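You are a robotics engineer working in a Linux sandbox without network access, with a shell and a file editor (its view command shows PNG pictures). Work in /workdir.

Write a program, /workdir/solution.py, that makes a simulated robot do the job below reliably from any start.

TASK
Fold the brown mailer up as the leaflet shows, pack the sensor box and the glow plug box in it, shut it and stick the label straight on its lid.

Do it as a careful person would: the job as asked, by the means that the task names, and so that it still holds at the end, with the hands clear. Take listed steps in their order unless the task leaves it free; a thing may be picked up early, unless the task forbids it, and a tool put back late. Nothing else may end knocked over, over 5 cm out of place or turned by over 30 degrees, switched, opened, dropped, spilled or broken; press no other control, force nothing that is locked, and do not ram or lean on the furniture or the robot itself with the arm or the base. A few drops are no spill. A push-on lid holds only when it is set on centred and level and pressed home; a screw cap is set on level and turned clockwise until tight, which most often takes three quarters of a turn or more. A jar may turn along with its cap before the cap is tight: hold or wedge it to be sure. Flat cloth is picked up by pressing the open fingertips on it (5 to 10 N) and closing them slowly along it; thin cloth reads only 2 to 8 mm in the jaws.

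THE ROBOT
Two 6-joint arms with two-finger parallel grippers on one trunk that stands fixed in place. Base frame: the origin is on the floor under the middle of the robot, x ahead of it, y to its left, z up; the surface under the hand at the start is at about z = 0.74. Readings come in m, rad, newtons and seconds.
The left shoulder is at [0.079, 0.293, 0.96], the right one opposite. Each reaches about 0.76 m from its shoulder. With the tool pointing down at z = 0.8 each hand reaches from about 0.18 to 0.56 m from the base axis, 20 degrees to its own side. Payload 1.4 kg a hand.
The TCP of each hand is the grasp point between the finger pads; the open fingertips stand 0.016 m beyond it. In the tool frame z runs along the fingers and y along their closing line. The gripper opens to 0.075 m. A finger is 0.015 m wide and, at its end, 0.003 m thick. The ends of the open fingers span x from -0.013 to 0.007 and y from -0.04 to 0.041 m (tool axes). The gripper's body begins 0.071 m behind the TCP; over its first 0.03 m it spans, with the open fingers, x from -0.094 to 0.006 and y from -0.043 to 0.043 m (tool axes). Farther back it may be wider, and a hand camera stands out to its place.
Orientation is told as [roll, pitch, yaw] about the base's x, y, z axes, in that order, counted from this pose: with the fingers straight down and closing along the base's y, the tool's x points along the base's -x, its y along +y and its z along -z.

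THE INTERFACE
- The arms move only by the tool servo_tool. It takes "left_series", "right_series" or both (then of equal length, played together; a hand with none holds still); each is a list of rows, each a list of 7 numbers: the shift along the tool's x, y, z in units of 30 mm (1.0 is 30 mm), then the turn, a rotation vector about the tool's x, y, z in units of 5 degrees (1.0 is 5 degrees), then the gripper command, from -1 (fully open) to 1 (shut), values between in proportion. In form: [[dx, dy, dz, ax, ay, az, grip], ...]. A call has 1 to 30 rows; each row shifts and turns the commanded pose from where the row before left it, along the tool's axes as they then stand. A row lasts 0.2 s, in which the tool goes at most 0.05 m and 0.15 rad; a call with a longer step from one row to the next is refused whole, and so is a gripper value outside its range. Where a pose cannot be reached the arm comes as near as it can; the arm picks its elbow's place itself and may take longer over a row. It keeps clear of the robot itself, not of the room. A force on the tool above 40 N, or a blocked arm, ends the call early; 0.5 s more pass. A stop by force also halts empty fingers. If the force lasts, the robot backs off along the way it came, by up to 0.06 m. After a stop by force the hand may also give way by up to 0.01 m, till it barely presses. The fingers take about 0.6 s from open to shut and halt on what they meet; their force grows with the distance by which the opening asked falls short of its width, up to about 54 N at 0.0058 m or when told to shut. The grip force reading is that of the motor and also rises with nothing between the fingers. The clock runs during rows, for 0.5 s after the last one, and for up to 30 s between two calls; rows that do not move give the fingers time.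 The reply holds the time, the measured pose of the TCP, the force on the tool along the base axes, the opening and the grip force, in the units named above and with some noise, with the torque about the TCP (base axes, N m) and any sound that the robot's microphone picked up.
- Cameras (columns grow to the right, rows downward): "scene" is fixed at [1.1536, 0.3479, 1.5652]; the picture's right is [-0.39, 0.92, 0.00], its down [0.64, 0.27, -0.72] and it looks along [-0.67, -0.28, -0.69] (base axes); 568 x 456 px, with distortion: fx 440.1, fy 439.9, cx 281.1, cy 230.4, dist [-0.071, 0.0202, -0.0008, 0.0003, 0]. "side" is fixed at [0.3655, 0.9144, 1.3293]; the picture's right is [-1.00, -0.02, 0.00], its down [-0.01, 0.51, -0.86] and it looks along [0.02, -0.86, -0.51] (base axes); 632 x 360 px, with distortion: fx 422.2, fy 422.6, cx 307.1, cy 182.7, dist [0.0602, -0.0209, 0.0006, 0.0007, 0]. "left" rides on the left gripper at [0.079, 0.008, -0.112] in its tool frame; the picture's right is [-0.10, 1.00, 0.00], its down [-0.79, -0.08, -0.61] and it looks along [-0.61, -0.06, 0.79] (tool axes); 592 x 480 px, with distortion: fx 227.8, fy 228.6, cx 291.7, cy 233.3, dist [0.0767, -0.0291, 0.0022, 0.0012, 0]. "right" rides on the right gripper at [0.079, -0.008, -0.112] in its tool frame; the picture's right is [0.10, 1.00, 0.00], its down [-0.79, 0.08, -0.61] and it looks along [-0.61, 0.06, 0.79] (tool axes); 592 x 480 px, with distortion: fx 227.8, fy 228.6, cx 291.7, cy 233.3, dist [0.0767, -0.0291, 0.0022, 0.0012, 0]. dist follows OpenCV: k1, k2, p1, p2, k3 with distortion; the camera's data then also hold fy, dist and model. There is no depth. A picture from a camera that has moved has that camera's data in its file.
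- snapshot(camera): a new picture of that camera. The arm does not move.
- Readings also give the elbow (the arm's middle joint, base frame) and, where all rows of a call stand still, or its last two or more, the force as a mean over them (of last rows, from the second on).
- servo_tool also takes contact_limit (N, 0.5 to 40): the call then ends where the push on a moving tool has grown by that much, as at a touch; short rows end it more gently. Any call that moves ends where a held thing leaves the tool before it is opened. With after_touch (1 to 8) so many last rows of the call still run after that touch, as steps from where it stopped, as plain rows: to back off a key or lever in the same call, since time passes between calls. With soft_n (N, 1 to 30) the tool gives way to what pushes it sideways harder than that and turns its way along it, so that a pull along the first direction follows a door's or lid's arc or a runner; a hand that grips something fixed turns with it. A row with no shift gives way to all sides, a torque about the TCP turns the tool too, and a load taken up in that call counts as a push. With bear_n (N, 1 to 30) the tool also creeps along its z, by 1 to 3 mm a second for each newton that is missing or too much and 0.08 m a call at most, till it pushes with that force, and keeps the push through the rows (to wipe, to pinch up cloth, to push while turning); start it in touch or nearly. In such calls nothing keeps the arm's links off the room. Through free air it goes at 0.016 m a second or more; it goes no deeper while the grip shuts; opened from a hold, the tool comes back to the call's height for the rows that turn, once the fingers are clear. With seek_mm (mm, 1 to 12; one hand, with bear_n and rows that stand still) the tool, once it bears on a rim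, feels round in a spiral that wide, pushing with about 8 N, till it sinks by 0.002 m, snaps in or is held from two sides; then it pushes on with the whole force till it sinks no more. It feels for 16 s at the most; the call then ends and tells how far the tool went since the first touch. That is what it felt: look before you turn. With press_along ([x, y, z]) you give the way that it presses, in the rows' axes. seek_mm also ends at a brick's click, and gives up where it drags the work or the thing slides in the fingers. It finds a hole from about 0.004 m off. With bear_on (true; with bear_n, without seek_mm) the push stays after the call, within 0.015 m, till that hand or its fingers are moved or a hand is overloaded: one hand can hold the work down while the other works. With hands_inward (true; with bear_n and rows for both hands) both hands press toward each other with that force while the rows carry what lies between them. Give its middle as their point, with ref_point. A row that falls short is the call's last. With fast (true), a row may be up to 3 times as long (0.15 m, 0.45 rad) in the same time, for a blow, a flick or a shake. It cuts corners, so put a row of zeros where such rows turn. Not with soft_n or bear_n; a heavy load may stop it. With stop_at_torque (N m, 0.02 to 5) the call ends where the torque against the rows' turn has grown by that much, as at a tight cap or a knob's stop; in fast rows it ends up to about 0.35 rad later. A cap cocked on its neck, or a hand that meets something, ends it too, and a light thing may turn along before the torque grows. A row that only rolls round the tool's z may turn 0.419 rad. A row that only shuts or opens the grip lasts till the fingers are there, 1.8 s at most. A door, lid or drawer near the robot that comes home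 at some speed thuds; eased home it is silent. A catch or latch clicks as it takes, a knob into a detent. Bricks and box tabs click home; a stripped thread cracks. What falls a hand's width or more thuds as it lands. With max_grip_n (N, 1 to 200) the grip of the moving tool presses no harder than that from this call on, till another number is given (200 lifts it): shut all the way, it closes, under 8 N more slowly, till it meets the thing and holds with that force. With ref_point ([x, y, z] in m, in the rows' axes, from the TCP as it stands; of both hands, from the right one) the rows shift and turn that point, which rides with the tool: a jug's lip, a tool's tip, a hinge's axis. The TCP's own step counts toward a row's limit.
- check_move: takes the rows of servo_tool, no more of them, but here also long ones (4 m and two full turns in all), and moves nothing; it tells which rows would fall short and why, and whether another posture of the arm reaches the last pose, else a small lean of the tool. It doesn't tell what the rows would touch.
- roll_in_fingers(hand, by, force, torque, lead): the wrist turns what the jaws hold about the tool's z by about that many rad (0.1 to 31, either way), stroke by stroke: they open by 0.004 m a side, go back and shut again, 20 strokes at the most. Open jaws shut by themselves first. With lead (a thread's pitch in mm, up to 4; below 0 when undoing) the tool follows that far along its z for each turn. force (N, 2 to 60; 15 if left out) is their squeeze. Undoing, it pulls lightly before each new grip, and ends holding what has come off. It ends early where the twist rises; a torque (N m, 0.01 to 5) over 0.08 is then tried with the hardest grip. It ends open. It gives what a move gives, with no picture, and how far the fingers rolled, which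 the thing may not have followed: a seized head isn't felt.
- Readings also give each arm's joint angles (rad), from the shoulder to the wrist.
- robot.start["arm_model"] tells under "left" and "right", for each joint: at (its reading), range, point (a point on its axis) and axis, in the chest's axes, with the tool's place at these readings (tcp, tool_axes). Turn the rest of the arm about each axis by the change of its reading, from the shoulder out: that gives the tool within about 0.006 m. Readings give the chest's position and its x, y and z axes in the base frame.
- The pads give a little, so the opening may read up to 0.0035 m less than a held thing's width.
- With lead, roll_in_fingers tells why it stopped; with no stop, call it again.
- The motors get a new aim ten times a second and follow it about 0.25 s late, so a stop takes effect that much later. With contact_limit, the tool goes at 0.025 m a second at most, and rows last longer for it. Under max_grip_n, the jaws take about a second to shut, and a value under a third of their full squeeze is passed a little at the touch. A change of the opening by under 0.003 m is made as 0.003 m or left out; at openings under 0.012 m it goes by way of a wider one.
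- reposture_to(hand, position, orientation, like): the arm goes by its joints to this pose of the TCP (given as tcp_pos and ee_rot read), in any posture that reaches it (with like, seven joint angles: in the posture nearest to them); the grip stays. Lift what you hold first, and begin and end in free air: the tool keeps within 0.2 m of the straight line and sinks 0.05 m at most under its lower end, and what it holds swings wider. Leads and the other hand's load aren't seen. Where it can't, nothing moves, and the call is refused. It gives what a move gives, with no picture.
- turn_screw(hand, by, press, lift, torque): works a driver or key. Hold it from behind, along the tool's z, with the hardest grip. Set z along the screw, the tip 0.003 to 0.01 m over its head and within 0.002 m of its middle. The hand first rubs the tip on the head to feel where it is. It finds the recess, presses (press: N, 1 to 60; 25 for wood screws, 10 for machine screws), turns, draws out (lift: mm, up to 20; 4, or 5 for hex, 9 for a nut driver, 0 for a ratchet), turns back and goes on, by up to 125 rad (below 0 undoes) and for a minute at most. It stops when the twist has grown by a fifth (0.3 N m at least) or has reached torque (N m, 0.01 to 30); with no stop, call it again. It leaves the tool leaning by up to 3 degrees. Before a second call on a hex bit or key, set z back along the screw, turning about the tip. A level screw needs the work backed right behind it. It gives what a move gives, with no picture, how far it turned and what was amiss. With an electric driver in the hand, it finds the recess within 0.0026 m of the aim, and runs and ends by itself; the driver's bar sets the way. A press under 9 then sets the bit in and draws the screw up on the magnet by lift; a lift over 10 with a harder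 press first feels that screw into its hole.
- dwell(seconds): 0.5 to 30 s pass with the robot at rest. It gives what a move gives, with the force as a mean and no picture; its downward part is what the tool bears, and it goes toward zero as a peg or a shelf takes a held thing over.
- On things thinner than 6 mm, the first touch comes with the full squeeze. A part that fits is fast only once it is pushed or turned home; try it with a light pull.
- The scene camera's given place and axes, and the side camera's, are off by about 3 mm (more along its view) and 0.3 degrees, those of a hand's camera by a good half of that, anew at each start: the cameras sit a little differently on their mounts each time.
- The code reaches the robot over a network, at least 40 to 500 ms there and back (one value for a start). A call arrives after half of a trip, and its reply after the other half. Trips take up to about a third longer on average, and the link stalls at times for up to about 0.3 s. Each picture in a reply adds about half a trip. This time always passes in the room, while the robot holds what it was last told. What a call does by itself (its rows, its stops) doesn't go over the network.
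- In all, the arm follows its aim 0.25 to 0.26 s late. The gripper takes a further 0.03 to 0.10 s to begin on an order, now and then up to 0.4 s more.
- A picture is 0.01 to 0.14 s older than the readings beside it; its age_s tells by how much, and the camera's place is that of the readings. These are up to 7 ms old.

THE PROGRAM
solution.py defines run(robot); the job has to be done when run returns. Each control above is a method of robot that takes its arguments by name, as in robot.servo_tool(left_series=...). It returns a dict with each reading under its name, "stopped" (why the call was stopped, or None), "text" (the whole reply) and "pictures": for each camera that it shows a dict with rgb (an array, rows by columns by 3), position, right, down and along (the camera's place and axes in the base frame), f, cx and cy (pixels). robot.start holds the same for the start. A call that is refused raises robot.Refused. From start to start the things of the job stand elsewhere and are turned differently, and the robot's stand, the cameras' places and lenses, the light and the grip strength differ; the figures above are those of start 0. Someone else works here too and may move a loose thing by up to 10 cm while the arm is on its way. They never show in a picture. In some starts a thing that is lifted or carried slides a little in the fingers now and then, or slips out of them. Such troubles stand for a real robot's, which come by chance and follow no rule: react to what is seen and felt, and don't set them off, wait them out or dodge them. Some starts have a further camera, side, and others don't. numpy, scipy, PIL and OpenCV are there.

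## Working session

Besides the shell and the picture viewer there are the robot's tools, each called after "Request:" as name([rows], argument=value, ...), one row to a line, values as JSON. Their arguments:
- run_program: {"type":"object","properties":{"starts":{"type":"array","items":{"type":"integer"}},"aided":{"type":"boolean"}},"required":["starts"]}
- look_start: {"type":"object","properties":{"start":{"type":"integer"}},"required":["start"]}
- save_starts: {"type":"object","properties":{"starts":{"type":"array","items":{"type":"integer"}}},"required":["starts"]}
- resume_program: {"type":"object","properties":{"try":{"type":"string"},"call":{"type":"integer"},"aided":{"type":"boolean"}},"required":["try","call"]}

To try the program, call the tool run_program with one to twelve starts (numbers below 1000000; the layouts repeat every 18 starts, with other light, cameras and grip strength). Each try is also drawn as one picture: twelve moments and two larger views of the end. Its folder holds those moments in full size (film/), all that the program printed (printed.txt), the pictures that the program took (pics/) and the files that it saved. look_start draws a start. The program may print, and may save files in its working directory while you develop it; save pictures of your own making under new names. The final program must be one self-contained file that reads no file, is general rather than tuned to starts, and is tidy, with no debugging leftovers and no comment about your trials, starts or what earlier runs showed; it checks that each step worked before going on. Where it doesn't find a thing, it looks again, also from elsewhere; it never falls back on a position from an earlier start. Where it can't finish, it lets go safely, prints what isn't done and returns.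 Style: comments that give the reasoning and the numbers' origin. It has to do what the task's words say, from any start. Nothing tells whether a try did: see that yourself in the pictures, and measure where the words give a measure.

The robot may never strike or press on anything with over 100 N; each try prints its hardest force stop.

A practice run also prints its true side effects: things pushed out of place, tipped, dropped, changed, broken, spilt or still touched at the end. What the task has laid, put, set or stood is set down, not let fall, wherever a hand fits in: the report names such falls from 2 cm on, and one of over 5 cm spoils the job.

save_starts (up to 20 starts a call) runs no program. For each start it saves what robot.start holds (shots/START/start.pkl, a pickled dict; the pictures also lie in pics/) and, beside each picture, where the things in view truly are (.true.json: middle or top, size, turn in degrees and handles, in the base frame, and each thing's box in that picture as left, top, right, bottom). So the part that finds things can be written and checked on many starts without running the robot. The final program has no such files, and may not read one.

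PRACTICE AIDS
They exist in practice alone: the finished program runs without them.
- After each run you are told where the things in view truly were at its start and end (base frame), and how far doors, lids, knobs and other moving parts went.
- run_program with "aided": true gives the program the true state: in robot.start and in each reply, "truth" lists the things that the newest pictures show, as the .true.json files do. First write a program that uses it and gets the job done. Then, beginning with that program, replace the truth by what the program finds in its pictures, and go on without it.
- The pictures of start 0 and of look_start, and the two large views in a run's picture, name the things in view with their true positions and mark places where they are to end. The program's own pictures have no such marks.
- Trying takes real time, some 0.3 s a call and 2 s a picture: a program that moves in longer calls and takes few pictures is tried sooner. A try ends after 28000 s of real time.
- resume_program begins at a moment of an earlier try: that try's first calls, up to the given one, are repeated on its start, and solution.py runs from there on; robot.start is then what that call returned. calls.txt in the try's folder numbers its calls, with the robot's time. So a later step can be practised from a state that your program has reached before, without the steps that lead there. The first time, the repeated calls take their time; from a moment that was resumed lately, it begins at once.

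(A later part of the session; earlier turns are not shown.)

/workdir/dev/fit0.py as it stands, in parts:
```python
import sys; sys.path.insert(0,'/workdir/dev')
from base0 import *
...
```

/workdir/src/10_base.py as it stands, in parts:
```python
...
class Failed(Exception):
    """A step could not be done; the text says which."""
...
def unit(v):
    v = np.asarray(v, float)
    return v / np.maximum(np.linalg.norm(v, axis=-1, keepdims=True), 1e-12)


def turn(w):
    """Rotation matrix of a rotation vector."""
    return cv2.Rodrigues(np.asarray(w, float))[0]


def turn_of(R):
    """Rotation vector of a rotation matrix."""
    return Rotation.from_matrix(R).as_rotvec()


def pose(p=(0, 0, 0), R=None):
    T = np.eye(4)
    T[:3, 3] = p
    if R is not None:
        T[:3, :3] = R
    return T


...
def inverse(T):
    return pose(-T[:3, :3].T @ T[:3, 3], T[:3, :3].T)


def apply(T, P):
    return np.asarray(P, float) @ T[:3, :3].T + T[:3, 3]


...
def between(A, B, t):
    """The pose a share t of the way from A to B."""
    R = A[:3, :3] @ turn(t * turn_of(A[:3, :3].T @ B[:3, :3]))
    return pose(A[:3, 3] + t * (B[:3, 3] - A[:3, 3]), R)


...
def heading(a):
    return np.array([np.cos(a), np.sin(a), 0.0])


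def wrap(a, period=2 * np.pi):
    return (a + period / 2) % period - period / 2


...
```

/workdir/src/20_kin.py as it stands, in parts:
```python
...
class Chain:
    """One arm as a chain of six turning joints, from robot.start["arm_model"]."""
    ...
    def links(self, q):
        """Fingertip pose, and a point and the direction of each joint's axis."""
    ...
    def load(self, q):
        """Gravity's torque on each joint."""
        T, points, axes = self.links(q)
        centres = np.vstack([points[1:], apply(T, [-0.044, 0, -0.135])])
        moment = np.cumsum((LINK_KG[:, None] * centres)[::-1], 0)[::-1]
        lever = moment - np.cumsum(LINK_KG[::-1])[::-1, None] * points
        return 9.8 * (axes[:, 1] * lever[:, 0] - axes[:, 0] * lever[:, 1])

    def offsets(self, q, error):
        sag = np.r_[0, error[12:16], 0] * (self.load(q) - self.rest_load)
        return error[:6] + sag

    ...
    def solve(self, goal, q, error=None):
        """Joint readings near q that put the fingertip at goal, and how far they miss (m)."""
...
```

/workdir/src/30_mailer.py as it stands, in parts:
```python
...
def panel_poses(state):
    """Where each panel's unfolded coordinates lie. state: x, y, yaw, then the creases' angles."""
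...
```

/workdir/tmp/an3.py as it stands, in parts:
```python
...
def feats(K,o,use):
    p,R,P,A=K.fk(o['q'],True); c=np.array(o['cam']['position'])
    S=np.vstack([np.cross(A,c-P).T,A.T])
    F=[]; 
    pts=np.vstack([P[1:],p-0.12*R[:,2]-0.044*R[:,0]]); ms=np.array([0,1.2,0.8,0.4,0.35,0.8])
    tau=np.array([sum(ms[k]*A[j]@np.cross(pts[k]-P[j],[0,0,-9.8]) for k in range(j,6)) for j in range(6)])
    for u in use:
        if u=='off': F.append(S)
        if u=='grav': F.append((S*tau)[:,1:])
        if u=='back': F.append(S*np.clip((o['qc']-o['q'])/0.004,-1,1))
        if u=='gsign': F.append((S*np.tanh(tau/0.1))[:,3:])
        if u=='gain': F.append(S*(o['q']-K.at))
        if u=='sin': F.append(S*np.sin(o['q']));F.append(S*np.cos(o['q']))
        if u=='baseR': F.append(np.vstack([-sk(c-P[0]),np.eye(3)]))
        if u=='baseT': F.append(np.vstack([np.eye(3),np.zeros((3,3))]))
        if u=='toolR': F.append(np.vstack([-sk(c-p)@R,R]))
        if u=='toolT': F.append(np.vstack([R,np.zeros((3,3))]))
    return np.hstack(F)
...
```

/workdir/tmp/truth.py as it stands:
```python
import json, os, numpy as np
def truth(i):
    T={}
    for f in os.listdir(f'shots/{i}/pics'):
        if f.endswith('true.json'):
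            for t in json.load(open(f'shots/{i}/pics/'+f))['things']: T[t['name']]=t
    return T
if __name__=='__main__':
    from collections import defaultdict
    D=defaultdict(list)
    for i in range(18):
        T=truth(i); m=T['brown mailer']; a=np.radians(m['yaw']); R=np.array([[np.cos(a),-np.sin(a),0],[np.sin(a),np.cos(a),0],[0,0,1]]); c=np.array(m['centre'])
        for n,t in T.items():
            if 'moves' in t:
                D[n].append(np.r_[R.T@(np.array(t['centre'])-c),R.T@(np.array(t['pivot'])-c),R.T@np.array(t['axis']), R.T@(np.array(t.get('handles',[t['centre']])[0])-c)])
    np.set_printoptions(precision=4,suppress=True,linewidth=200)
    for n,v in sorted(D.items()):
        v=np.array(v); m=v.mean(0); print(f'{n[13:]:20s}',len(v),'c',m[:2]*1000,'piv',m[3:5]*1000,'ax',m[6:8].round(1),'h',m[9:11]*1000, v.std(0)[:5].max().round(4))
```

```bash
cd /workdir; cat > src/40_vision.py <<'E'


# ------------------------------------------------------------------ pictures

class View:
    """One picture, its lens, and the camera's pose (read at first, then corrected)."""

    def __init__(self, camera, picture, joints):
        self.camera, self.joints = camera, joints
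        self.rgb = np.asarray(picture["rgb"])
        self.height, self.width = self.rgb.shape[:2]
        self.focal = np.array([picture["f"], picture.get("fy", picture["f"])])
        self.centre = np.array([picture["cx"], picture["cy"]])
        self.dist = np.array(picture.get("dist", np.zeros(5)), float)
        axes = np.array([picture[k] for k in ("right", "down", "along")], float).T
        self.read = pose(picture["position"], Rotation.from_matrix(axes).as_matrix())
        self.pose = self.read
        self.jitter = np.zeros(6)
        # Logarithms turn the light's strength and a camera's colour cast into plain offsets.
        logs = np.log(self.rgb.astype(np.float32) + 6)
        self.warmth = cv2.GaussianBlur(logs[..., 0] - logs[..., 2], (0, 0), 0.7)
        self.light = cv2.GaussianBlur(logs.mean(-1), (0, 0), 0.6)

    @property
    def eye(self):
        return self.pose[:3, 3]

    def project(self, P):
        """Pixels of base-frame points; those far outside the view land far outside the picture."""
        c = (np.asarray(P, float) - self.eye) @ self.pose[:3, :3]
        xy = c[..., :2] / np.maximum(c[..., 2:], 1e-3)
        x, y = xy[..., 0], xy[..., 1]
        r2 = x * x + y * y
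        near = np.minimum(r2, 3.0)      # the distortion polynomial holds only inside the picture
        k1, k2, p1, p2, k3 = self.dist
        radial = 1 + near * (k1 + near * (k2 + near * k3))
        fade = near / np.maximum(r2, 1e-12)
        u = x * radial + fade * (2 * p1 * x * y + p2 * (r2 + 2 * x * x))
        v = y * radial + fade * (2 * p2 * x * y + p1 * (r2 + 2 * y * y))
        return np.clip(np.stack([u, v], -1) * self.focal + self.centre, -2e4, 2e4)

    def rays(self, uv):
        """Base-frame directions through pixels."""
        K = np.array([[self.focal[0], 0, self.centre[0]], [0, self.focal[1], self.centre[1]], [0, 0, 1]])
        xy = cv2.undistortPoints(np.asarray(uv, float).reshape(-1, 1, 2), K, self.dist)[:, 0]
        return unit(np.c_[xy, np.ones(len(xy))] @ self.pose[:3, :3].T)

    def on_level(self, uv, z):
        """Where the rays through pixels meet the level z."""
        d = self.rays(uv)
        return self.eye + d * ((z - self.eye[2]) / np.minimum(d[:, 2], -1e-6))[:, None]

    def holds(self, uv, border=3):
        return ((uv[..., 0] > border) & (uv[..., 0] < self.width - 1 - border)
                & (uv[..., 1] > border) & (uv[..., 1] < self.height - 1 - border))

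    @staticmethod
    def sample(image, uv, order=1):
        return map_coordinates(image, [uv[..., 1], uv[..., 0]], order=order, mode="nearest")

    def fill(self, mask, P, value=1):
        cv2.fillPoly(mask, [np.round(self.project(P) * 8).astype(np.int32)], value, shift=3)


def hidden_by_panels(poses, eye, P, owner):
    """Which of the points P lie behind a panel other than their own."""
    hidden = np.zeros(len(P), bool)
    for k, name in enumerate(NAMES):
        back = inverse(poses[name])
        e, p = apply(back, eye), apply(back, P)
        rise = p[:, 2] - e[2]
        t = (CARD / 2 - e[2]) / np.where(np.abs(rise) < 1e-9, 1e-9, rise)
        ahead = (owner != k) & (t > 0) & ((1 - t) * np.linalg.norm(p - e, axis=1) > 0.004)
        hit = (e + t[:, None] * (p - e))[:, :2]
        a = PANELS[name][3]
        b = np.roll(a, -1, 0)
        spans = (a[:, 1] > hit[:, 1:]) != (b[:, 1] > hit[:, 1:])
        cross = a[:, 0] + (hit[:, 1:] - a[:, 1]) * (b[:, 0] - a[:, 0]) / np.where(b[:, 1] == a[:, 1], 1, b[:, 1] - a[:, 1])
        hidden |= ahead & ((spans & (hit[:, :1] < cross)).sum(1) % 2 == 1)
    return hidden


def mailer_mask(view, poses):
    mask = np.zeros((view.height, view.width), np.uint8)
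    for name in NAMES:
        for z in (0, CARD):
            view.fill(mask, apply(poses[name], np.c_[OUTLINES[name], np.full(len(OUTLINES[name]), z)]))
    return cv2.morphologyEx(mask, cv2.MORPH_CLOSE, np.ones((3, 3), np.uint8))


def silhouette(view, poses):
    """Points of the model that lie on its outline in this picture, with their outward pixel directions."""
    frames = np.array([poses[name] for name in NAMES])[RIM_OWNER]
    P = np.einsum("nij,nj->ni", frames[:, :3, :3], RIM_PLACE) + frames[:, :3, 3]
    N = np.einsum("nij,nj->ni", frames[:, :3, :3], RIM_NORMAL)
    up = frames[:, :3, 2]
    uv = view.project(P)
    along = view.project(P + 1e-4 * np.cross(up, N)) - uv
    n = unit(np.c_[along[:, 1], -along[:, 0]])
    n *= np.sign(((view.project(P + 1e-4 * N) - uv) * n).sum(1))[:, None]
    # Of the card's two faces, the one that stands farther out draws the outline.
    P = P + up * (CARD / 2) * np.sign(((view.project(P + 1e-4 * up) - uv) * n).sum(1))[:, None]
    uv = view.project(P)
    mask = mailer_mask(view, poses)
    free = view.holds(uv, 5)
    for d in (2.0, 4.0):
        free &= view.sample(mask, uv + d * n, 0) == 0
    return P[free], n[free], RIM_OWNER[free]


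def find_edges(view, P, n, reach, blocked):
    """Pixel offsets along n to where brown card ends, and which of them were found."""
    steps = np.arange(-reach - 3, reach + 3.01, 0.5)
    line = view.project(P)[:, None] + steps[None, :, None] * n[:, None]
    warmth, light = view.sample(view.warmth, line), view.sample(view.light, line)
    usable = view.holds(line, 1) & (view.sample(blocked, line, 0) == 0)
    # Card is about 0.45 warmer than the table; the dark gripper and the shadowed floor give no edge.
    drop = (warmth[:, :-6] - warmth[:, 6:]) * usable[:, :-6] * usable[:, 6:]
    drop *= (light[:, 6:] > np.log(55)) & (light[:, :-6] > np.log(28))
    steps = steps[3:-3]
    best = np.clip(np.argmax(drop * (1 - 0.35 * np.abs(steps) / reach), 1), 3, len(steps) - 4)
    rows, window = np.arange(len(P))[:, None], best[:, None] + np.arange(-3, 4)
    peak = drop[rows[:, 0], best]
    weight = np.maximum(drop[rows, window] - 0.5 * peak[:, None], 1e-6)
    seen = usable[:, len(usable[0]) // 2] if len(P) else np.zeros(0, bool)
    return (weight * steps[window]).sum(1) / weight.sum(1), peak > 0.17, seen


ANCESTRY = np.zeros((len(NAMES), len(CREASES)), bool)
for _k, _name in enumerate(NAMES):
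    while _name != "floor":
        ANCESTRY[_k, CREASES.index(_name)] = True
        _name = PANELS[_name][0]


def twist_pose(T, twist):
    """T shifted by twist[:3] and turned in place by twist[3:]."""
    return pose(T[:3, 3] + twist[:3], turn(twist[3:]) @ T[:3, :3])


class Tracker:
    """One Kalman filter for the mailer, both arms' errors and the fixed cameras' errors.

    The mailer's outline is known, so each picture of it both finds the mailer and
    calibrates the camera that took it, and with a hand camera the arm.
    """

    def __init__(self, chains):
        self.chains = chains
        spreads = {"mailer": np.r_[0.1, 0.1, 1.0, np.full(len(CREASES), 1e-3)]}
        spreads.update({hand: ARM_SPREAD for hand in HANDS})
        spreads.update({camera: np.r_[[0.004] * 3, [rad(0.3)] * 3] for camera in ("scene", "side")})
        ends = np.cumsum([len(s) for s in spreads.values()])
        self.part = {key: slice(end - len(s), end) for (key, s), end in zip(spreads.items(), ends)}
        self.x = np.zeros(ends[-1])
        self.cov = np.diag(np.concatenate(list(spreads.values())) ** 2)

    def __getitem__(self, key):
        return self.x[self.part[key]]

    @property
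    def frame(self):
        return pose([self.x[0], self.x[1], TABLE], turn(Z * self.x[2]))

    def angle(self, crease):
        return deg(self.x[3 + CREASES.index(crease)])

    def doubt(self, crease):
        i = 3 + CREASES.index(crease)
        return deg(np.sqrt(self.cov[i, i]))

    def _forget(self, i, value, spread):
        self.x[i] = value
        self.cov[i, :] = self.cov[:, i] = 0
        self.cov[i, i] = spread ** 2

    def expect(self, crease, angle, spread):
        """Start afresh on a crease that has been worked on (degrees)."""
        self._forget(3 + CREASES.index(crease), rad(angle), rad(spread))

    def expect_place(self, place, spread, turn_spread):
        for i, s in enumerate((spread, spread, turn_spread)):
            self._forget(i, place[i], s)

    def loosen(self, spread, turn_spread):
        """The mailer may have slid by about this much."""
        self.cov[:3, :3] += np.diag([spread, spread, turn_spread]) ** 2

    def camera_pose(self, view, error=None):
        error = self[view.camera] if error is None else error
        if view.camera not in HANDS:
            return twist_pose(view.read, error)
        chain, q = self.chains[view.camera], view.joints[view.camera]
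        seat = inverse(chain.tip(q)) @ view.read
        return chain.tip(q, error) @ twist_pose(seat, np.r_[error[19:22], error[16:19]])

    def place(self, view):
        view.pose = twist_pose(self.camera_pose(view), view.jitter)

    def _camera_slope(self, view):
        """How the camera's pose changes with each of its error terms."""
        error = self[view.camera]
        T = self.camera_pose(view)
        moved = [self.camera_pose(view, error + 1e-5 * e) for e in np.eye(len(error))]
        return np.array([np.r_[M[:3, 3] - T[:3, 3], turn_of(M[:3, :3] @ T[:3, :3].T)] for M in moved]).T / 1e-5

    def robot_mask(self, view):
        """Pixels that the arms may cover, drawn as rows of discs along their links."""
        mask = np.zeros((view.height, view.width), np.uint8)
        for hand in HANDS:
            if hand == view.camera:
                continue
            chain, q = self.chains[hand], view.joints[hand]
            points, T = chain.links(q)[1], chain.tip(q, self[hand])
            wrist, palm = apply(T, [-0.044, 0, -0.17]), apply(T, [-0.044, 0, -0.10])
            rods = [(points[0], points[2], 0.055), (points[2], points[3], 0.055), (points[3], points[4], 0.05),
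                    (points[4], wrist, 0.045), (wrist, palm, 0.045)]
            for a, b, radius in rods:
                P = np.linspace(a, b, 12)
                depth = (P - view.eye) @ view.pose[:3, 2]
                for uv, d in zip(view.project(P), depth):
                    if d > 0.05 and view.holds(uv, -150):
                        cv2.circle(mask, tuple(uv.astype(int)), int(view.focal[0] * radius / d), 1, -1)
        return mask

    def _slopes(self, view, poses, P, n, owner):
        """Change of each point's pixel along n with the mailer's state and with the camera's pose."""
        uv = view.project(P)
        g = np.stack([((view.project(P + 1e-5 * e) - uv) * n).sum(1) for e in (X, Y, Z)], 1) / 1e-5
        moment = np.cross(P, g)
        columns = [g[:, 0], g[:, 1], (moment - np.cross(poses["floor"][:3, 3], g))[:, 2]]
        for i, name in enumerate(CREASES):
            point, axis = apply(poses[name], PANELS[name][1]), poses[name][:3, :3] @ PANELS[name][2]
            columns.append((moment - np.cross(point, g)) @ axis * ANCESTRY[owner, i])
        return np.array(columns).T, -np.c_[g, moment - np.cross(view.eye, g)]

    def update(self, views, reaches=(12, 8, 5, 3, 3)):
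        """Fit everything to the outline in these pictures, searching that many pixels round by round.

        Returns the share of the expected outline that was found in place.
        """
        prior, information = self.x.copy(), np.linalg.inv(self.cov)
        slope = [self._camera_slope(view) for view in views]
        blocked = []
        for view in views:
            self.place(view)
            blocked.append(self.robot_mask(view))
        # Play in the joints leaves each hand picture about 0.6 mm and 0.1 degrees off the arm's model.
        play = {True: np.r_[[0.0006] * 3, [rad(0.1)] * 3], False: np.r_[[0.0002] * 3, [rad(0.02)] * 3]}
        size, count = len(self.x), len(views)
        for reach in reaches:
            poses, found = panel_poses(self["mailer"]), []
            for view, mask in zip(views, blocked):
                self.place(view)
                P, n, owner = silhouette(view, poses)
                offset, good, seen = find_edges(view, P, n, reach, mask)
                by_mailer, by_camera = self._slopes(view, poses, P, n, owner)
                J = np.zeros((len(P), size + 6 * count))
                J[:, self.part["mailer"]] = by_mailer
                J[:, self.part[view.camera]] = by_camera @ slope[len(found)]
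                J[:, size + 6 * len(found):][:, :6] = by_camera
                found.append((J, offset, good, seen, owner))
            J, offset, good, seen, owner = (np.concatenate(part) for part in zip(*found))
            known = np.diag(np.r_[np.zeros(size), np.concatenate([play[v.camera in HANDS] for v in views]) ** -2.0])
            known[:size, :size] = information
            away = np.r_[self.x - prior, np.concatenate([view.jitter for view in views])]
            step, rest = np.zeros(len(away)), offset
            for _ in range(4):
                # Neighbouring points share their errors, so each counts as 1.2 px, not its true 0.3 px.
                weight = good / (1 + (rest / max(0.7, reach / 4)) ** 2) / max(1.2, reach / 3) ** 2
                normal = (J.T * weight) @ J + known
                step = np.linalg.solve(normal, (J.T * weight) @ offset - known @ away)
                rest = offset - J @ step
            self.x += step[:size]
            for view, jitter in zip(views, step[size:].reshape(-1, 6)):
                view.jitter = view.jitter + jitter
        self.cov = np.linalg.inv(normal)[:size, :size]
        for view in views:
            self.place(view)
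        return (good & (np.abs(rest) < 1.5)).sum() / max(1, (good | seen).sum())


def find_blank(views, tracker):
    """Rough x, y and yaw of the flat blank: its outline is slid and turned over a map of brown."""
    cell, cells = 0.005, 260
    origin = np.array([-0.15, -0.65])
    grid = np.stack(np.meshgrid(*[origin[i] + cell * np.arange(cells) for i in (0, 1)]), -1)
    level = np.dstack([grid, np.full(grid.shape[:2], TABLE + CARD)])
    votes = np.zeros(grid.shape[:2], np.float32)
    for view in views:
        tracker.place(view)
        uv = view.project(level)
        light, warmth = view.sample(view.light, uv), view.sample(view.warmth, uv)
        usable = view.holds(uv) & (view.sample(tracker.robot_mask(view), uv, 0) == 0)
        table = usable & (light > np.percentile(light[usable], 75))
        extra = warmth - np.median(warmth[table])
        votes += usable * (light > np.median(light[table]) - 1.1) * np.clip((extra - 0.22) / 0.1, -1, 1)
    best, half = (-np.inf,), 62
    for yaw in rad(np.arange(-180, 180, 3)):
        shape = np.zeros((2 * half + 1,) * 2, np.uint8)
        for name in NAMES:
            corners = PANELS[name][3] @ turn(Z * yaw)[:2, :2].T / cell + half
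            cv2.fillPoly(shape, [np.round(corners * 8).astype(np.int32)], 1, shift=3)
        pattern = 2.0 * shape - cv2.dilate(shape, np.ones((9, 9), np.uint8))
        score = cv2.matchTemplate(votes, pattern.astype(np.float32), cv2.TM_CCORR)
        row, column = np.unravel_index(np.argmax(score), score.shape)
        best = max(best, (score[row, column] / shape.sum(), *(origin + cell * (np.array([column, row]) + half)), yaw))
    return np.array(best[1:]), best[0]
E
cat > dev/lib.py <<'E'
import glob, pickle, sys, json, os
sys.path.insert(0,'/workdir/tmp')
for _f in sorted(glob.glob('/workdir/src/*.py')): exec(compile(open(_f).read(),_f,'exec'))
np.set_printoptions(precision=2,suppress=True,linewidth=200)
def draw(view,state,sc=1):
    im=cv2.resize(view.rgb[:,:,::-1],None,fx=sc,fy=sc,interpolation=cv2.INTER_CUBIC); poses=panel_poses(state)
    frames = np.array([poses[name] for name in NAMES])[RIM_OWNER]
    P = np.einsum("nij,nj->ni", frames[:, :3, :3], RIM_PLACE) + frames[:, :3, 3]
    hid=hidden_by_panels(poses,view.eye,P,RIM_OWNER)
    for uv in view.project(P[~hid]): cv2.circle(im,tuple((((uv+0.5)*sc-0.5)*8).astype(int)),4,(255,0,0),-1,cv2.LINE_AA,3)
    return im
def grid(ims,cols,out='/workdir/tmp/a.png'):
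    H=max(i.shape[0] for i in ims);W=max(i.shape[1] for i in ims)
    ims=[cv2.copyMakeBorder(np.ascontiguousarray(i),0,H-i.shape[0],0,W-i.shape[1],0) for i in ims]
    while len(ims)%cols: ims.append(np.zeros_like(ims[0]))
    cv2.imwrite(out,np.vstack([np.hstack(ims[i:i+cols]) for i in range(0,len(ims),cols)]))
E
cat > tmp/t1.py <<'E'
import sys; sys.path.insert(0,'dev')
from lib import *
from truth import truth
import time
for i in range(18):
    s=pickle.load(open(f'shots/{i}/start.pkl','rb')); m=truth(i)['brown mailer']
    ch={h:Chain(s['arm_model'][h],np.array(s['chest position'])) for h in HANDS}
    q={h:np.array(s[h+'_joint angles'])[JOINTS] for h in HANDS}
    V={c:View(c,p,q) for c,p in s['pictures'].items()}
    t=time.time(); tr=Tracker(ch); pl,sc=find_blank([V['scene']],tr); tr.expect_place(pl,0.01,0.05)
    tp=np.r_[m['centre'][:2],rad(m['yaw'])]
    f=lambda p:np.r_[(p[:2]-tp[:2])*1000,deg(wrap(p[2]-tp[2]))]
    a=tr.update([V['scene']]); e1=f(tr.x[:3]); b=[tr.update([V[h]],(30,20,12,8,5,3,3)) for h in HANDS]
    print(i,'%.2f'%sc,f(pl),e1,f(tr.x[:3]),np.array([a]+b),'%.1fs'%(time.time()-t))
E
python3 tmp/t1.py
```

```text
0 1.28 [-3. -1. -1.] [ 1.   -1.53 -0.13] [-0.38 -0.93 -0.2 ] [1.   0.85 0.79] 0.5s
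1 1.23 [ 4. -1. -1.] [2.8  2.69 0.5 ] [4.26 2.75 0.6 ] [0.95 0.81 0.79] 2.7s
2 1.17 [-7.  2.  0.] [-5.29  1.97  0.12] [-4.14  1.59  0.17] [0.92 0.82 0.76] 1.4s
3 1.18 [1. 2. 1.] [1.75 0.11 0.05] [-0.33 -0.03 -0.  ] [0.88 0.82 0.79] 2.3s
4 0.67 [-2.  2. -1.] [ 3.29 -4.1  -0.49] [-1.76 -1.92 -0.69] [0.99 0.86 0.7 ] 1.3s
5 1.16 [1. 6. 1.] [ 0.67  1.45 -0.18] [ 0.02  1.28 -0.19] [0.89 0.86 0.84] 1.3s
6 1.25 [-4.  4.  1.] [-4.02  1.77  0.63] [-0.14  1.53  0.54] [0.93 0.86 0.75] 1.0s
7 1.26 [ 4. -1.  0.] [ 2.8  -1.    0.49] [ 3.82 -0.74  0.55] [1.   0.81 0.81] 0.8s
8 1.10 [0. 1. 0.] [-3.09  1.05  0.64] [-0.27 -0.1   0.55] [0.77 0.83 0.89] 0.3s
9 1.15 [ 1. -8.  0.] [ 1.08 -5.44 -0.69] [-0.95 -1.36 -0.81] [0.78 0.7  0.77] 0.5s
10 1.05 [ 0. -9.  1.] [-2.36 -3.49 -0.29] [-2.15 -3.18 -0.32] [0.88 0.96 0.96] 0.8s
11 0.90 [-10.   0.   0.] [-8.47 -0.41  0.43] [-1.52 -1.6   0.24] [0.99 0.81 0.81] 0.3s
12 1.20 [-4.  4. -1.] [-3.91  3.09 -0.03] [-6.43  1.69 -0.12] [0.94 0.84 0.71] 0.6s
13 1.23 [ 8. -2. -2.] [ 6.01 -1.06 -0.32] [ 3.45 -2.05 -0.5 ] [0.97 0.99 0.73] 0.4s
14 1.11 [ 1. -3.  1.] [-0.2   0.76  0.51] [-1.55 -0.41  0.49] [0.79 0.89 0.72] 0.3s
15 1.02 [0. 3. 0.] [-0.49  4.51  0.14] [-0.13  2.46  0.03] [0.94 0.87 0.85] 0.7s
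16 1.10 [-2. -6. -2.] [-1.63 -2.42 -0.39] [ 5.28 -1.23 -0.16] [0.9  0.89 0.83] 0.5s
17 0.97 [-17.  -1.   0.] [-13.06  -3.79  -0.11] [-5.57 -2.71  0.14] [0.94 0.88 0.89] 0.6s
```

```bash
cd /workdir; cat > src/50_rig.py <<'E'


# ------------------------------------------------------------------ moving the arms

OPEN, SHUT = -1.0, 1.0
FULL_OPENING = 0.075
ROWS_PER_CALL, ROW_TIME = 30, 0.2
# Friction keeps each joint this far behind its aim (rad), so the aim is led by as much.
LAG = np.array([0.003, 0.012, 0.010, 0.006, 0.006, 0.006])


def opening(width):
    """The grip command for an opening."""
    return 1 - 2 * width / FULL_OPENING


def tool(point, to_camera, lean=0.0, toward=None):
    """A fingertip pose. Upright, the fingers point down and the camera stands out along to_camera;
    from there the wrist is leant by `lean` degrees toward the level direction `toward`."""
    x = unit([to_camera[0], to_camera[1], 0])
    R = np.array([x, np.cross(-Z, x), -Z]).T
    if lean:
        R = turn(rad(lean) * np.cross(Z, unit(x if toward is None else toward))) @ R
    return pose(point, R)


class Arm:
    """What is known of one arm's command; the rows of servo_tool are steps from the last one."""

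    def __init__(self, chain, joints):
        self.chain = chain
        self.grip = OPEN
        self.restart(joints)

    def restart(self, joints):
        self.q = joints.copy()              # where the joints are meant to be
        self.lead = np.zeros(6)             # against friction
        self.trim = np.zeros(6)             # against what is left, learnt from the readings
        self.aim = self.chain.tip(joints)   # the pose that the robot has been given

    def row(self, q, grip):
        self.lead = np.clip(self.lead + 2 * (q - self.q), -LAG, LAG)
        self.q, self.grip = q, grip
        aim = self.chain.tip(np.clip(q + self.lead + self.trim, *(self.chain.range + [0.004, -0.004]).T))
        step = TIP @ inverse(self.aim) @ aim @ inverse(TIP)
        self.aim = aim
        return [*(step[:3, 3] / 0.03).tolist(), *(deg(turn_of(step[:3, :3])) / 5).tolist(), float(grip)]


class Rig:
    """The robot, moved in true base-frame poses of the fingertips."""

    def __init__(self, robot):
        self.robot, self.reading = robot, robot.start
        chest = np.array(self.reading["chest position"])
        self.chains = {hand: Chain(self.reading["arm_model"][hand], chest) for hand in HANDS}
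        self.arms = {hand: Arm(self.chains[hand], self.joints(hand)) for hand in HANDS}
        self.tracker = Tracker(self.chains)
        self.fixed_cameras = [c for c in ("scene", "side") if c in robot.start["pictures"]]

    def joints(self, hand):
        return np.array(self.reading[hand + "_joint angles"])[JOINTS]

    def width(self, hand):
        return self.reading[hand + "_gripper_width"]

    def force(self, hand):
        return np.array(self.reading[hand + "_contact_force"])

    def tip(self, hand):
        """Where the fingertips are."""
        return self.chains[hand].tip(self.joints(hand), self.tracker[hand])

    def goal(self, hand):
        """Where they were last sent."""
        return self.chains[hand].tip(self.arms[hand].q, self.tracker[hand])

    def view(self, camera, picture=None):
        picture = picture or self.robot.snapshot(camera=camera)["pictures"][camera]
        view = View(camera, picture, {hand: self.joints(hand) for hand in HANDS})
        self.tracker.place(view)
        return view

    def plan(self, hand, poses, speed, q=None):
        """Joint positions, a row apart, along straight lines through the poses; None if out of reach."""
        chain, error = self.chains[hand], self.tracker[hand]
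        q = self.arms[hand].q if q is None else q
        last, path = chain.tip(q, error), []
        for T in poses:
            distance, angle = gap(last, T)
            n = int(np.ceil(max(distance / (speed * ROW_TIME), angle / min(0.11, speed * ROW_TIME * 8), 1e-3) - 1e-6))
            for i in range(1, n + 1):
                q, miss = chain.solve(between(last, T, i / n), q, error)
                if miss > 0.003:
                    return None
                path.append(q)
            last = T
        return path

    def play(self, paths, grips=None, **options):
        """Runs joint paths of one or both arms together; the shorter one is stretched."""
        count, grips = max(len(path) for path in paths.values()), grips or {}
        for hand, path in paths.items():
            knots = np.vstack([self.arms[hand].q, path])
            at = np.linspace(0, len(path), count + 1)[1:]
            paths[hand] = np.array([np.interp(at, np.arange(len(knots)), column) for column in knots.T]).T
        for first in range(0, count, ROWS_PER_CALL):
            series = {hand + "_series": [self.arms[hand].row(q, grips.get(hand, self.arms[hand].grip))
                                         for q in path[first:first + ROWS_PER_CALL]]
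                      for hand, path in paths.items()}
            self.reading = self.robot.servo_tool(**series, **options)
            short = [hand for hand in paths if any(key.startswith(hand + " hand out of reach") for key in self.reading)]
            if self.reading["stopped"] or short:
                # The robot has dropped the old command and goes on from where the arm stands.
                for hand in paths if self.reading["stopped"] else short:
                    self.arms[hand].restart(self.joints(hand))
                return False
        return True

    def move(self, hand, poses, speed=0.15, grip=None, **options):
        return self.move_both({hand: poses}, speed, None if grip is None else {hand: grip}, **options)

    def move_both(self, ways, speed=0.15, grips=None, **options):
        paths = {hand: self.plan(hand, poses if isinstance(poses, list) else [poses], speed)
                 for hand, poses in ways.items()}
        for hand, path in paths.items():
            if path is None:
                raise Failed(f"the {hand} hand cannot reach where it has to go")
        return self.play(paths, grips, **options)

    def set_grip(self, hand, grip, **options):
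        self.play({hand: [self.arms[hand].q]}, {hand: grip}, **options)

    def settle(self, hand, tolerance=0.0015, tries=3):
        """In free air: corrects the command until the readings show the hand where it was sent."""
        arm = self.arms[hand]
        for _ in range(tries):
            distance, angle = gap(self.tip(hand), self.goal(hand))
            if distance < tolerance and angle < 0.02:
                break
            goal, now = arm.q, self.joints(hand)
            arm.trim += 0.7 * (goal - now) * (np.abs(arm.lead) > 0.9 * LAG)
            arm.q = now
            self.play({hand: [goal]})
E
cat > dev/harness.py <<'E'

# ================= DEV HARNESS =================
import pickle, base64, traceback, zlib
np.set_printoptions(precision=1,suppress=True,linewidth=200)
class Spy:
    def __init__(s,robot):
        s.r=robot; s.start=robot.start; s.n=0; s.log=[]; s.truth={}; s.last=robot.start; s.rig=None; s.tag=''
        s.note(robot.start)
    def note(s,r):
        for t in r.get('truth') or []: s.truth[t['name']]=t
    def __getattr__(s,name):
        f=getattr(s.r,name)
        def call(**kw):
            s.n+=1
            r=f(**kw)
            e=dict(n=s.n,name=name,kw=kw,tag=s.tag,r={k:v for k,v in r.items() if k not in('pictures','text','truth')})
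            if name=='snapshot':
                c=kw['camera']; p=dict(r['pictures'][c]); p['rgb']=cv2.imencode('.png',np.asarray(p['rgb']))[1].tobytes(); e['pic']=p; e['truth']=r.get('truth'); s.note(r)
                e['q']={h:np.array(s.last[h+'_joint angles'])[JOINTS] for h in HANDS}; e['w']={h:s.last[h+'_gripper_width'] for h in HANDS}
            elif 'time_s' in r:
                s.last=r
                x=[f'{k}: {v}' for k,v in r.items() if k not in s.start and 'allow' not in k and k not in('truth','pictures')]
                if r['stopped'] or x: print(f'   [{s.n}] !!',r['stopped'] or '',*x)
            if s.rig is not None:
                e['x']=s.rig.tracker.x.copy(); e['qd']={h:s.rig.arms[h].q.copy() for h in HANDS}; e['lead']={h:s.rig.arms[h].lead.copy() for h in HANDS}; e['trim']={h:s.rig.arms[h].trim.copy() for h in HANDS}
                if name=='snapshot': e['cov']=s.rig.tracker.cov.astype('f8').copy()
            s.log.append(e)
            return r
        return call
SPY=None; CKPT={}
def say(*a): print(f'[{SPY.n} t={SPY.last["time_s"]:.0f}]',*a)
def dump_state(g):
    d={k:v for k,v in g.__dict__.items() if k not in('robot','chains','arms','tracker','reading','fixed_cameras')}
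    return dict(n=SPY.n,x=g.tracker.x.copy(),cov=g.tracker.cov.copy(),arms={h:{k:(v.copy() if hasattr(v,'copy') else v) for k,v in a.__dict__.items() if k!='chain'} for h,a in g.arms.items()},
                model=SPY.model,chest=SPY.chest,cams=g.fixed_cameras,extra=pickle.loads(pickle.dumps(d)),reading={k:v for k,v in SPY.last.items() if k not in('pictures','truth')},truth=dict(SPY.truth))
def ckpt(g,name):
    CKPT[name]=dump_state(g); SPY.tag=name; print(f'== ckpt {name} call {SPY.n} t={SPY.last["time_s"]:.0f}')
def angles(*keys):
    return ' '.join(f"{n[13:]}={t['now']:.0f}" for n,t in SPY.truth.items() if 'now' in t and (abs(t['now'])>0.6 or keys) and (not keys or any(k in n for k in keys)))
def peek(g,*cams,tag=''):
    old=SPY.tag; SPY.tag=tag or old; fresh=set()
    for c in cams or ('scene',):
        SPY.snapshot(camera=c)
    SPY.tag=old
    m=SPY.truth.get('brown mailer')
    say(tag,'|',angles(),'| mailer',(m['centre'],m['yaw'],m['tilt']) if m else '')
def where(g,h,tag=''):
    M=inverse(g.tracker.frame); a=apply(M,g.tip(h)[:3,3])*1000; b=apply(M,g.goal(h)[:3,3])*1000
    say(tag,h,'at',a,'off',a-b,'F',M[:3,:3]@g.force(h),'w %.1f'%(g.width(h)*1000))
def run(robot):
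    global SPY
    SPY=Spy(robot)
    st=pickle.loads(zlib.decompress(base64.b64decode(RESUME))) if RESUME else None
    if st:
        SPY.start=dict(st['reading']); SPY.start.update(arm_model=st['model'],pictures={c:None for c in st['cams']}); SPY.start['chest position']=st['chest']; SPY.n=st['n']; SPY.last=SPY.start; SPY.truth=st['truth']
    SPY.model=SPY.start['arm_model']; SPY.chest=SPY.start['chest position']
    g=make(SPY); SPY.rig=g
    if st:
        g.tracker.x=st['x']; g.tracker.cov=st['cov']; g.__dict__.update(st['extra'])
        for h in HANDS: g.arms[h].__dict__.update(st['arms'][h])
    try: experiment(g)
    except Exception: traceback.print_exc(limit=-4)
    ckpt(g,'end')
    pickle.dump(dict(log=SPY.log,ckpt=CKPT,model=SPY.model,chest=SPY.chest,start=None if st else robot.start),open('log.pkl','wb'))
def make(robot): return (Job if 'Job' in globals() else Rig)(robot)
E
cat > dev/build.py <<'E'
import sys,glob,pickle,base64,zlib
# build.py exp.py [run ckpt]   |  build.py final
src=''.join(open(f).read() for f in sorted(glob.glob('/workdir/src/*.py')))
if sys.argv[1]!='final':
    res=''
    if len(sys.argv)>2:
        st=pickle.load(open(f'/workdir/runs/{sys.argv[2]}/log.pkl','rb'))['ckpt'][sys.argv[3]]
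        res=base64.b64encode(zlib.compress(pickle.dumps(st))).decode(); print('resume',sys.argv[2],'call',st['n'])
    src+=open('/workdir/dev/harness.py').read()+open(sys.argv[1]).read()+f'\nRESUME={res!r}\n'
compile(src,'solution.py','exec')
open('/workdir/solution.py','w').write(src)
E
cat >> dev/lib.py <<'E'
def load(run):
    D=pickle.load(open(f'/workdir/runs/{run}/log.pkl','rb'))
    D['chains']={h:Chain(D['model'][h],np.array(D['chest'])) for h in HANDS}
    D['snaps']=[e for e in D['log'] if 'pic' in e]
    return D
def getview(D,e):
    p=dict(e['pic']); p['rgb']=cv2.imdecode(np.frombuffer(p['rgb'],np.uint8),1)
    v=View(e['kw']['camera'],p,e['q']); tr=Tracker(D['chains']); tr.x=e['x'].copy(); tr.cov=e['cov'].copy(); tr.place(v); v.widths=e['w']
    return v,tr
E
cat > dev/show.py <<'E'
import sys; sys.path.insert(0,'/workdir/dev')
from lib import *
# show.py run cols size [first last] [cams]   -> crops about the mailer for fixed cameras
D=load(sys.argv[1]); cols=int(sys.argv[2]); size=int(sys.argv[3]); lo=int(sys.argv[4]) if len(sys.argv)>4 else 0; hi=int(sys.argv[5]) if len(sys.argv)>5 else 1e9
cams=sys.argv[6].split(',') if len(sys.argv)>6 else None; span=float(sys.argv[7]) if len(sys.argv)>7 else 0.2
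ims=[]
for e in D['snaps']:
    if not lo<=e['n']<=hi or (cams and cams!=['all'] and e['kw']['camera'] not in cams): continue
    v,tr=getview(D,e); im=v.rgb[:,:,::-1]
    if v.camera not in HANDS:
        c=np.r_[tr.x[:2],0.79]; uv=v.project(c); r=span*v.focal[0]/np.linalg.norm(c-v.eye); s=size/(2*r)
        im=cv2.warpAffine(im,np.array([[s,0,size/2-s*uv[0]],[0,s,size*0.4-s*uv[1]]]),(size,int(size*0.8)),flags=cv2.INTER_CUBIC)
    else: im=cv2.resize(im[::-1,::-1],(size,int(size*0.8)),interpolation=cv2.INTER_AREA)
    im=im.copy(); cv2.putText(im,f"{e['n']} {v.camera} {e['tag']}",(3,14),0,0.5,(0,0,255),2); ims.append(im)
print(len(ims)); grid(ims,cols)
E
cat > dev/e2.py <<'E'
def calibrate(g):
    tr=g.tracker; S=g.robot.start['pictures']
    v=g.view('scene',S['scene']); pl,sc=find_blank([v],tr); tr.expect_place(pl,0.01,0.05); tr.update([v])
    for h in HANDS: say(h,tr.update([g.view(h,S[h])],(30,20,12,8,5,3,3)))
    c=apply(tr.frame,[0,0.04,0]); 
    for h in HANDS:
        o='right' if h=='left' else 'left'; s=-SIDE[h]
        g.move(o,tool([0.3,-s*0.36,0.93],-X),grip=SHUT)
        for d,a,lean,tw in [((0,0.04,0.15),180,0,0),((0.02,0.04,0.11),130,30,130),((0.0,0.05,0.12),80,20,160),((0.04,0.02,0.12),130,30,60),((-0.03,0.04,0.11),220,30,120),((-0.02,0.03,0.10),170,20,170)]:
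            g.move(h,tool(c+np.array(d)*[1,s,1],heading(s*rad(a)),lean,heading(s*rad(tw))),speed=0.2,grip=SHUT); where(g,h)
            x0=g.tip(h); f=tr.update([g.view(h)]); say('fit %.2f'%f,(g.tip(h)[:3,3]-x0[:3,3])*1000)
    g.move(h,tool([0.3,s*0.36,0.93],-X))
    say(tr.x[:2]*1000,deg(tr.x[2]))
def experiment(g):
    calibrate(g); ckpt(g,'cal')
    # pictures of the right gripper from the left camera
    for a in (90,180,0+25,135):
        g.move('right',tool([0.36,-0.12,0.84],heading(rad(-a-90)) if a<170 else heading(rad(-180+90))),grip=SHUT)
        g.move('left',tool([0.36,0.04,0.90],-X,55,Y),grip=OPEN)
        peek(g,'left')
    g.set_grip('right',OPEN); peek(g,'left')
    g.move_both({'left':tool([0.3,0.25,0.9],-X),'right':tool([0.3,-0.3,0.9],-X)},grips={'left':SHUT,'right':SHUT})
    M=g.tracker.frame
    for lean in (0,35):
        T=tool(apply(M,mm(-130,0,20)),heading(rad(140)),lean); g.move('left',T); where(g,'left'); g.settle('left'); where(g,'left','settled')
        for z in (10,5,0,-5,-10,-15,-20,20):
            g.move('left',tool(apply(M,mm(-130,0,z)),heading(rad(140)),lean),speed=0.04); where(g,'left',f'z{z}')
E
python3 dev/build.py dev/e2.py
```

```text
(no output)
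```

Request:
run_program(starts=[5], aided=true)

```text
start 5: the program ran to its end; ended at 97 s after 60 calls; force stops 0; side effects: none; picture: runs/005_start5/film.png
truly, at the start (base frame, m): brown mailer middle [0.344, 0.004, 0.741], turned -88.0 degrees; sensor box middle [0.43, 0.476, 0.75], turned -87.0 degrees; brown mailer inside top [0.348, 0.004, 0.743], turned -88.0 degrees; glow plug box middle [0.455, 0.292, 0.749], turned 173.0 degrees; label middle [0.396, -0.409, 0.815], turned -106.0 degrees; brown mailer left inner wall middle [0.337, 0.204, 0.741], turned to 0.0 degrees (shut 90.0, open 0.0); brown mailer left wall top middle [0.338, 0.168, 0.741], turned to 0.0 degrees (shut 90.0, open 0.0); brown mailer front wall middle [0.257, 0.001, 0.741], turned to 0.0 degrees (shut 90.0, open 0.0); brown mailer right front ear middle [0.261, -0.113, 0.741], turned to -0.0 degrees (shut 90.0, open 0.0); brown mailer left outer wall middle [0.34, 0.131, 0.741], turned to -0.0 degrees (shut 90.0, open 0.0); brown mailer right outer wall middle [0.348, -0.123, 0.741], turned to -0.0 degrees (shut 90.0, open 0.0); brown mailer left front ear middle [0.254, 0.115, 0.741], turned to -0.0 degrees (shut 90.0, open 0.0); brown mailer left back ear middle [0.426, 0.12, 0.741], turned to 0.0 degrees (shut 90.0, open 0.0); brown mailer right wall top middle [0.349, -0.16, 0.741], turned to 0.0 degrees (shut 90.0, open 0.0); brown mailer right inner wall middle [0.35, -0.196, 0.741], turned to 0.0 degrees (shut 90.0, open 0.0); brown mailer back wall middle [0.431, 0.007, 0.741], turned to -0.0 degrees (shut 90.0, open 0.0)
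truly, at the end (base frame, m): brown mailer middle [0.363, -0.009, 0.742], turned -88.0 degrees; sensor box middle [0.43, 0.476, 0.75], turned -87.0 degrees; brown mailer inside top [0.367, -0.009, 0.743], turned -88.0 degrees; glow plug box middle [0.455, 0.292, 0.749], turned 173.0 degrees; label middle [0.396, -0.409, 0.815], turned -106.0 degrees; brown mailer left wall top middle [0.358, 0.155, 0.742], turned to 0.1 degrees (shut 90.0, open 0.0); brown mailer left outer wall middle [0.359, 0.118, 0.742], turned to -0.0 degrees (shut 90.0, open 0.0); brown mailer left inner wall middle [0.357, 0.191, 0.742], turned to -0.0 degrees (shut 90.0, open 0.0); brown mailer left front ear middle [0.274, 0.102, 0.742], turned to 0.0 degrees (shut 90.0, open 0.0); brown mailer left back ear middle [0.446, 0.107, 0.742], turned to 0.0 degrees (shut 90.0, open 0.0); brown mailer front wall middle [0.276, -0.012, 0.742], turned to 0.0 degrees (shut 90.0, open 0.0); brown mailer back wall middle [0.451, -0.007, 0.742], turned to -0.0 degrees (shut 90.0, open 0.0); brown mailer left lid wing middle [0.533, 0.103, 0.742], turned to 0.0 degrees (shut 90.0, open 0.0); brown mailer right inner wall middle [0.369, -0.209, 0.742], turned to -0.0 degrees (shut 90.0, open 0.0); brown mailer right wall top middle [0.368, -0.173, 0.742], turned to 0.0 degrees (shut 90.0, open 0.0); label feeder middle [0.438, -0.42, 0.777], turned -106.0 degrees
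truly, parts that move: brown mailer left inner wall turns from 90 (shut) to 0 (open) degrees: 0 at the start, 0 to 0 on the way, -0 at the end; brown mailer left wall top turns from 90 (shut) to 0 (open) degrees: 0 at the start, 0 to 0.1 on the way, 0.1 at the end; brown mailer front wall turns from 90 (shut) to 0 (open) degrees: 0 at the start, 0 to 0 on the way, 0 at the end; brown mailer right front ear turns from 90 (shut) to 0 (open) degrees: -0 at the start, -0 to -0 on the way, -0 at the end; brown mailer left outer wall turns from 90 (shut) to 0 (open) degrees: -0 at the start, -0 to -0 on the way, -0 at the end; brown mailer right outer wall turns from 90 (shut) to 0 (open) degrees: -0 at the start, -0 to -0 on the way, -0 at the end; brown mailer left front ear turns from 90 (shut) to 0 (open) degrees: -0 at the start, -0 to -0 on the way, 0 at the end; brown mailer left back ear turns from 90 (shut) to 0 (open) degrees: 0 at the start, 0 to 0 on the way, 0 at the end
0288
== ckpt cal call 27 t=50
[30 t=55]  |  | mailer ([0.344, 0.004, 0.741], -88.0, 0)
   [32] !!  left_mean force: [0.28, 0.39, 1.2] right_mean force: [1.68, 1.29, -0.3]
[33 t=61]  |  | mailer ([0.344, 0.004, 0.741], -88.0, 0)
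   [35] !!  left_mean force: [-0.03, 0.65, 0.7] right_mean force: [-1.91, -1.74, -0.19]
[36 t=64]  |  | mailer ([0.344, 0.004, 0.741], -88.0, 0)
   [38] !!  left_mean force: [0.45, 0.28, 1.28] right_mean force: [2.06, 1.33, -0.54]
[39 t=70]  |  | mailer ([0.344, 0.004, 0.741], -88.0, 0)
   [40] !!  left_mean force: [0.25, 0.5, 0.88] right_mean force: [1.17, 1.09, -0.5]
[41 t=71]  |  | mailer ([0.344, 0.004, 0.741], -88.0, 0)
[43 t=77]  left at [-130.3    1.    20.9] off [-0.3  1.   0.9] F [-2.1 -3.1  1.1] w 0.0
[43 t=77] settled left at [-130.3    1.    20.9] off [-0.3  1.   0.9] F [-2.1 -3.1  1.1] w 0.0
[44 t=78] z10 left at [-131.2   -1.2   10.1] off [-1.2 -1.2  0.1] F [ 0.3 -1.   0.4] w 0.0
[45 t=79] z5 left at [-132.4   -3.5    3.6] off [-2.4 -3.4 -1.4] F [-0.7 -0.6  1.8] w 0.0
[46 t=80] z0 left at [-132.2   -3.3    3.5] off [-2.2 -3.3  3.5] F [-1.2 -1.9  3.9] w 0.0
[47 t=81] z-5 left at [-132.4   -3.7    2.9] off [-2.4 -3.6  7.9] F [-1.2 -3.1  8.7] w 0.0
[48 t=82] z-10 left at [-132.2   -3.2    2.8] off [-2.2 -3.2 12.8] F [-0.9 -1.9 11. ] w 0.0
[49 t=83] z-15 left at [-131.9   -3.3    2.7] off [-1.9 -3.3 17.8] F [-1.3 -1.  13.2] w 0.0
[50 t=84] z-20 left at [-132.    -3.6    2.4] off [-2.  -3.6 22.4] F [-1.5 -1.  18.1] w 0.0
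[51 t=86] z20 left at [-129.3    0.7   19.1] off [ 0.6  0.7 -0.9] F [-0.  -0.2 -0.4] w 0.0
[52 t=88]  left at [-130.    -0.8   18.9] off [-0.  -0.8 -1.1] F [ 1.4  1.  -0.2] w 0.0
[52 t=88] settled left at [-130.    -0.8   18.9] off [-0.  -0.8 -1.1] F [ 1.4  1.  -0.2] w 0.0
[53 t=89] z10 left at [-131.2   -3.2    6.9] off [-1.2 -3.1 -3.1] F [-0.2  0.   1.8] w 0.0
[54 t=90] z5 left at [-129.6   -1.1    6.2] off [ 0.4 -1.1  1.2] F [ 0.2 -0.7  4.6] w 0.0
[55 t=91] z0 left at [-126.9    2.3    6.2] off [3.2 2.3 6.2] F [-1.3 -1.8  9.1] w 0.0
[56 t=92] z-5 left at [-124.2    8.     6. ] off [ 5.8  8.  11. ] F [-2.2 -3.8 11.9] w 0.0
[57 t=93] z-10 left at [-120.9   12.3    5.8] off [ 9.1 12.3 15.9] F [-3.1 -5.  14. ] w 0.0
[58 t=94] z-15 left at [-117.1   18.     6.1] off [13.  18.  21.1] F [-3.2 -4.5 16. ] w 0.0
[59 t=95] z-20 left at [-113.7   23.     5.5] off [16.3 23.1 25.6] F [-3.3 -5.8 18.6] w 0.0
[60 t=97] z20 left at [-127.4    0.3   22. ] off [2.6 0.2 1.9] F [ 0.   1.1 -1. ] w 0.0
== ckpt end call 60 t=97
```

```bash
cd /workdir; sed -i "s/if k not in s.start and 'allow' not in k and/if k not in s.start and 'allow' not in k and 'mean force' not in k and/" dev/harness.py; grep -v '!!' runs/005_start5/printed.txt | head -28 | cut -c1-110; cat > tmp/t2.py <<'E'
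import sys; sys.path.insert(0,'dev')
from lib import *
D=load('005_start5'); ims=[]
for e in D['snaps'][-5:]:
    v,tr=getview(D,e); T=D['chains']['right'].tip(e['q']['right'],tr['right'])
    c=apply(inverse(T),v.eye); print(c)
    S=3.2;u,w=np.meshgrid(np.arange(-120*S,120*S)/S,np.arange(-170*S,20*S)/S)
    side=abs(c[1])>abs(c[0])
    P=np.stack([u,0*u,w],-1) if side else np.stack([0*u+5,u,w],-1)
    uv=v.project(apply(T,P/1000)).astype('f4'); im=cv2.remap(v.rgb[:,:,::-1],uv[...,0],uv[...,1],cv2.INTER_CUBIC)
    im=(255*(im/255.)**0.6).astype('u1')
    for a in range(-120,120,10):
        for b in range(-170,20,10): cv2.circle(im,(int((a+120)*S),int((b+170)*S)),1+(a%50==0 and b%50==0),(0,0,255),-1)
    cv2.putText(im,('x' if side else 'y')+str(c.round(2)),(5,20),0,0.6,(255,0,0),2)
    ims.append(im)
grid([ims[i] for i in (0,1,2,4)],2)
E
python3 tmp/t2.py
```

```text
[0 t=0] left 0.8602620087336245
[0 t=0] right 0.8357664233576643
[2 t=5]  left at [-41.2  44.9 150.5] off [-1.3  3.6  0.5] F [-4.5 -5.9 -1. ] w 0.0
[3 t=5] fit 0.76 [ 0.   0.7 -2.5]
[4 t=8]  left at [-40.   58.9 108.9] off [-0.3 -1.9 -1.1] F [ 2.3  1.9 -0.9] w 0.0
[5 t=8] fit 0.97 [-2.  -0.7  0. ]
[6 t=11]  left at [-53.3  37.8 115.1] off [-2.8 -2.8 -4.9] F [ 0.1  1.  -0.9] w 0.0
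[7 t=11] fit 0.75 [-0.2 -1.1  0. ]
[8 t=15]  left at [-20.4  78.9 120.8] off [-1.6 -0.4  0.8] F [-1.7 -4.8 -0.7] w 0.0
[9 t=15] fit 0.97 [-0.4 -0.4 -0.1]
[10 t=19]  left at [-41.8   9.  110.1] off [-0.9 -1.4  0.1] F [ 0.6  3.3 -0.7] w 0.0
[11 t=19] fit 0.73 [-0.1  0.3 -0.6]
[12 t=22]  left at [-31.3  20.4  98.5] off [-0.7  0.4 -1.5] F [-3.9 -1.7 -0.2] w 0.0
[13 t=22] fit 0.81 [-0.1 -0.1 -0. ]
[15 t=29]  right at [ 40.7  36.2 151.2] off [ 0.7 -1.7  1.2] F [ 3.9 -4.4 -1.2] w 0.0
[16 t=29] fit 0.75 [-1.2  0.9  2.7]
[17 t=32]  right at [ 40.   57.3 107.5] off [ 0.1 -1.8 -2.4] F [-1.1 -0.7 -0.5] w 0.0
[18 t=32] fit 0.97 [-1.7 -0.3 -1. ]
[19 t=35]  right at [ 52.7  38.4 116.2] off [ 3.1 -0.7 -3.8] F [-0.9  1.4 -1.3] w 0.0
[20 t=35] fit 0.75 [ 1.  -0.8  0.8]
[21 t=39]  right at [ 20.5  80.4 121.5] off [-0.6 -0.1  1.5] F [ 2.9 -6.5 -0.3] w 0.0
[22 t=39] fit 0.97 [-0.1  0.4 -0.3]
[23 t=43]  right at [ 39.8  10.1 109.2] off [ 0.7  0.1 -0.8] F [ 1.2 -0.3 -1. ] w 0.0
[24 t=43] fit 0.73 [ 0.2 -0.3 -0.3]
[25 t=46]  right at [29.6 20.3 99.5] off [ 0.1  0.1 -0.5] F [ 2.3 -1.3 -0.3] w 0.0
[26 t=46] fit 0.80 [-0.1 -0.2  0.3]
[27 t=50] [342.9   5.5] -88.26774731430288
== ckpt cal call 27 t=50
[ 0.08  0.27 -0.13]
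[-0.27  0.08 -0.12]
[-0.21  0.18 -0.12]
[ 0.25  0.14 -0.13]
[ 0.25  0.14 -0.13]
```

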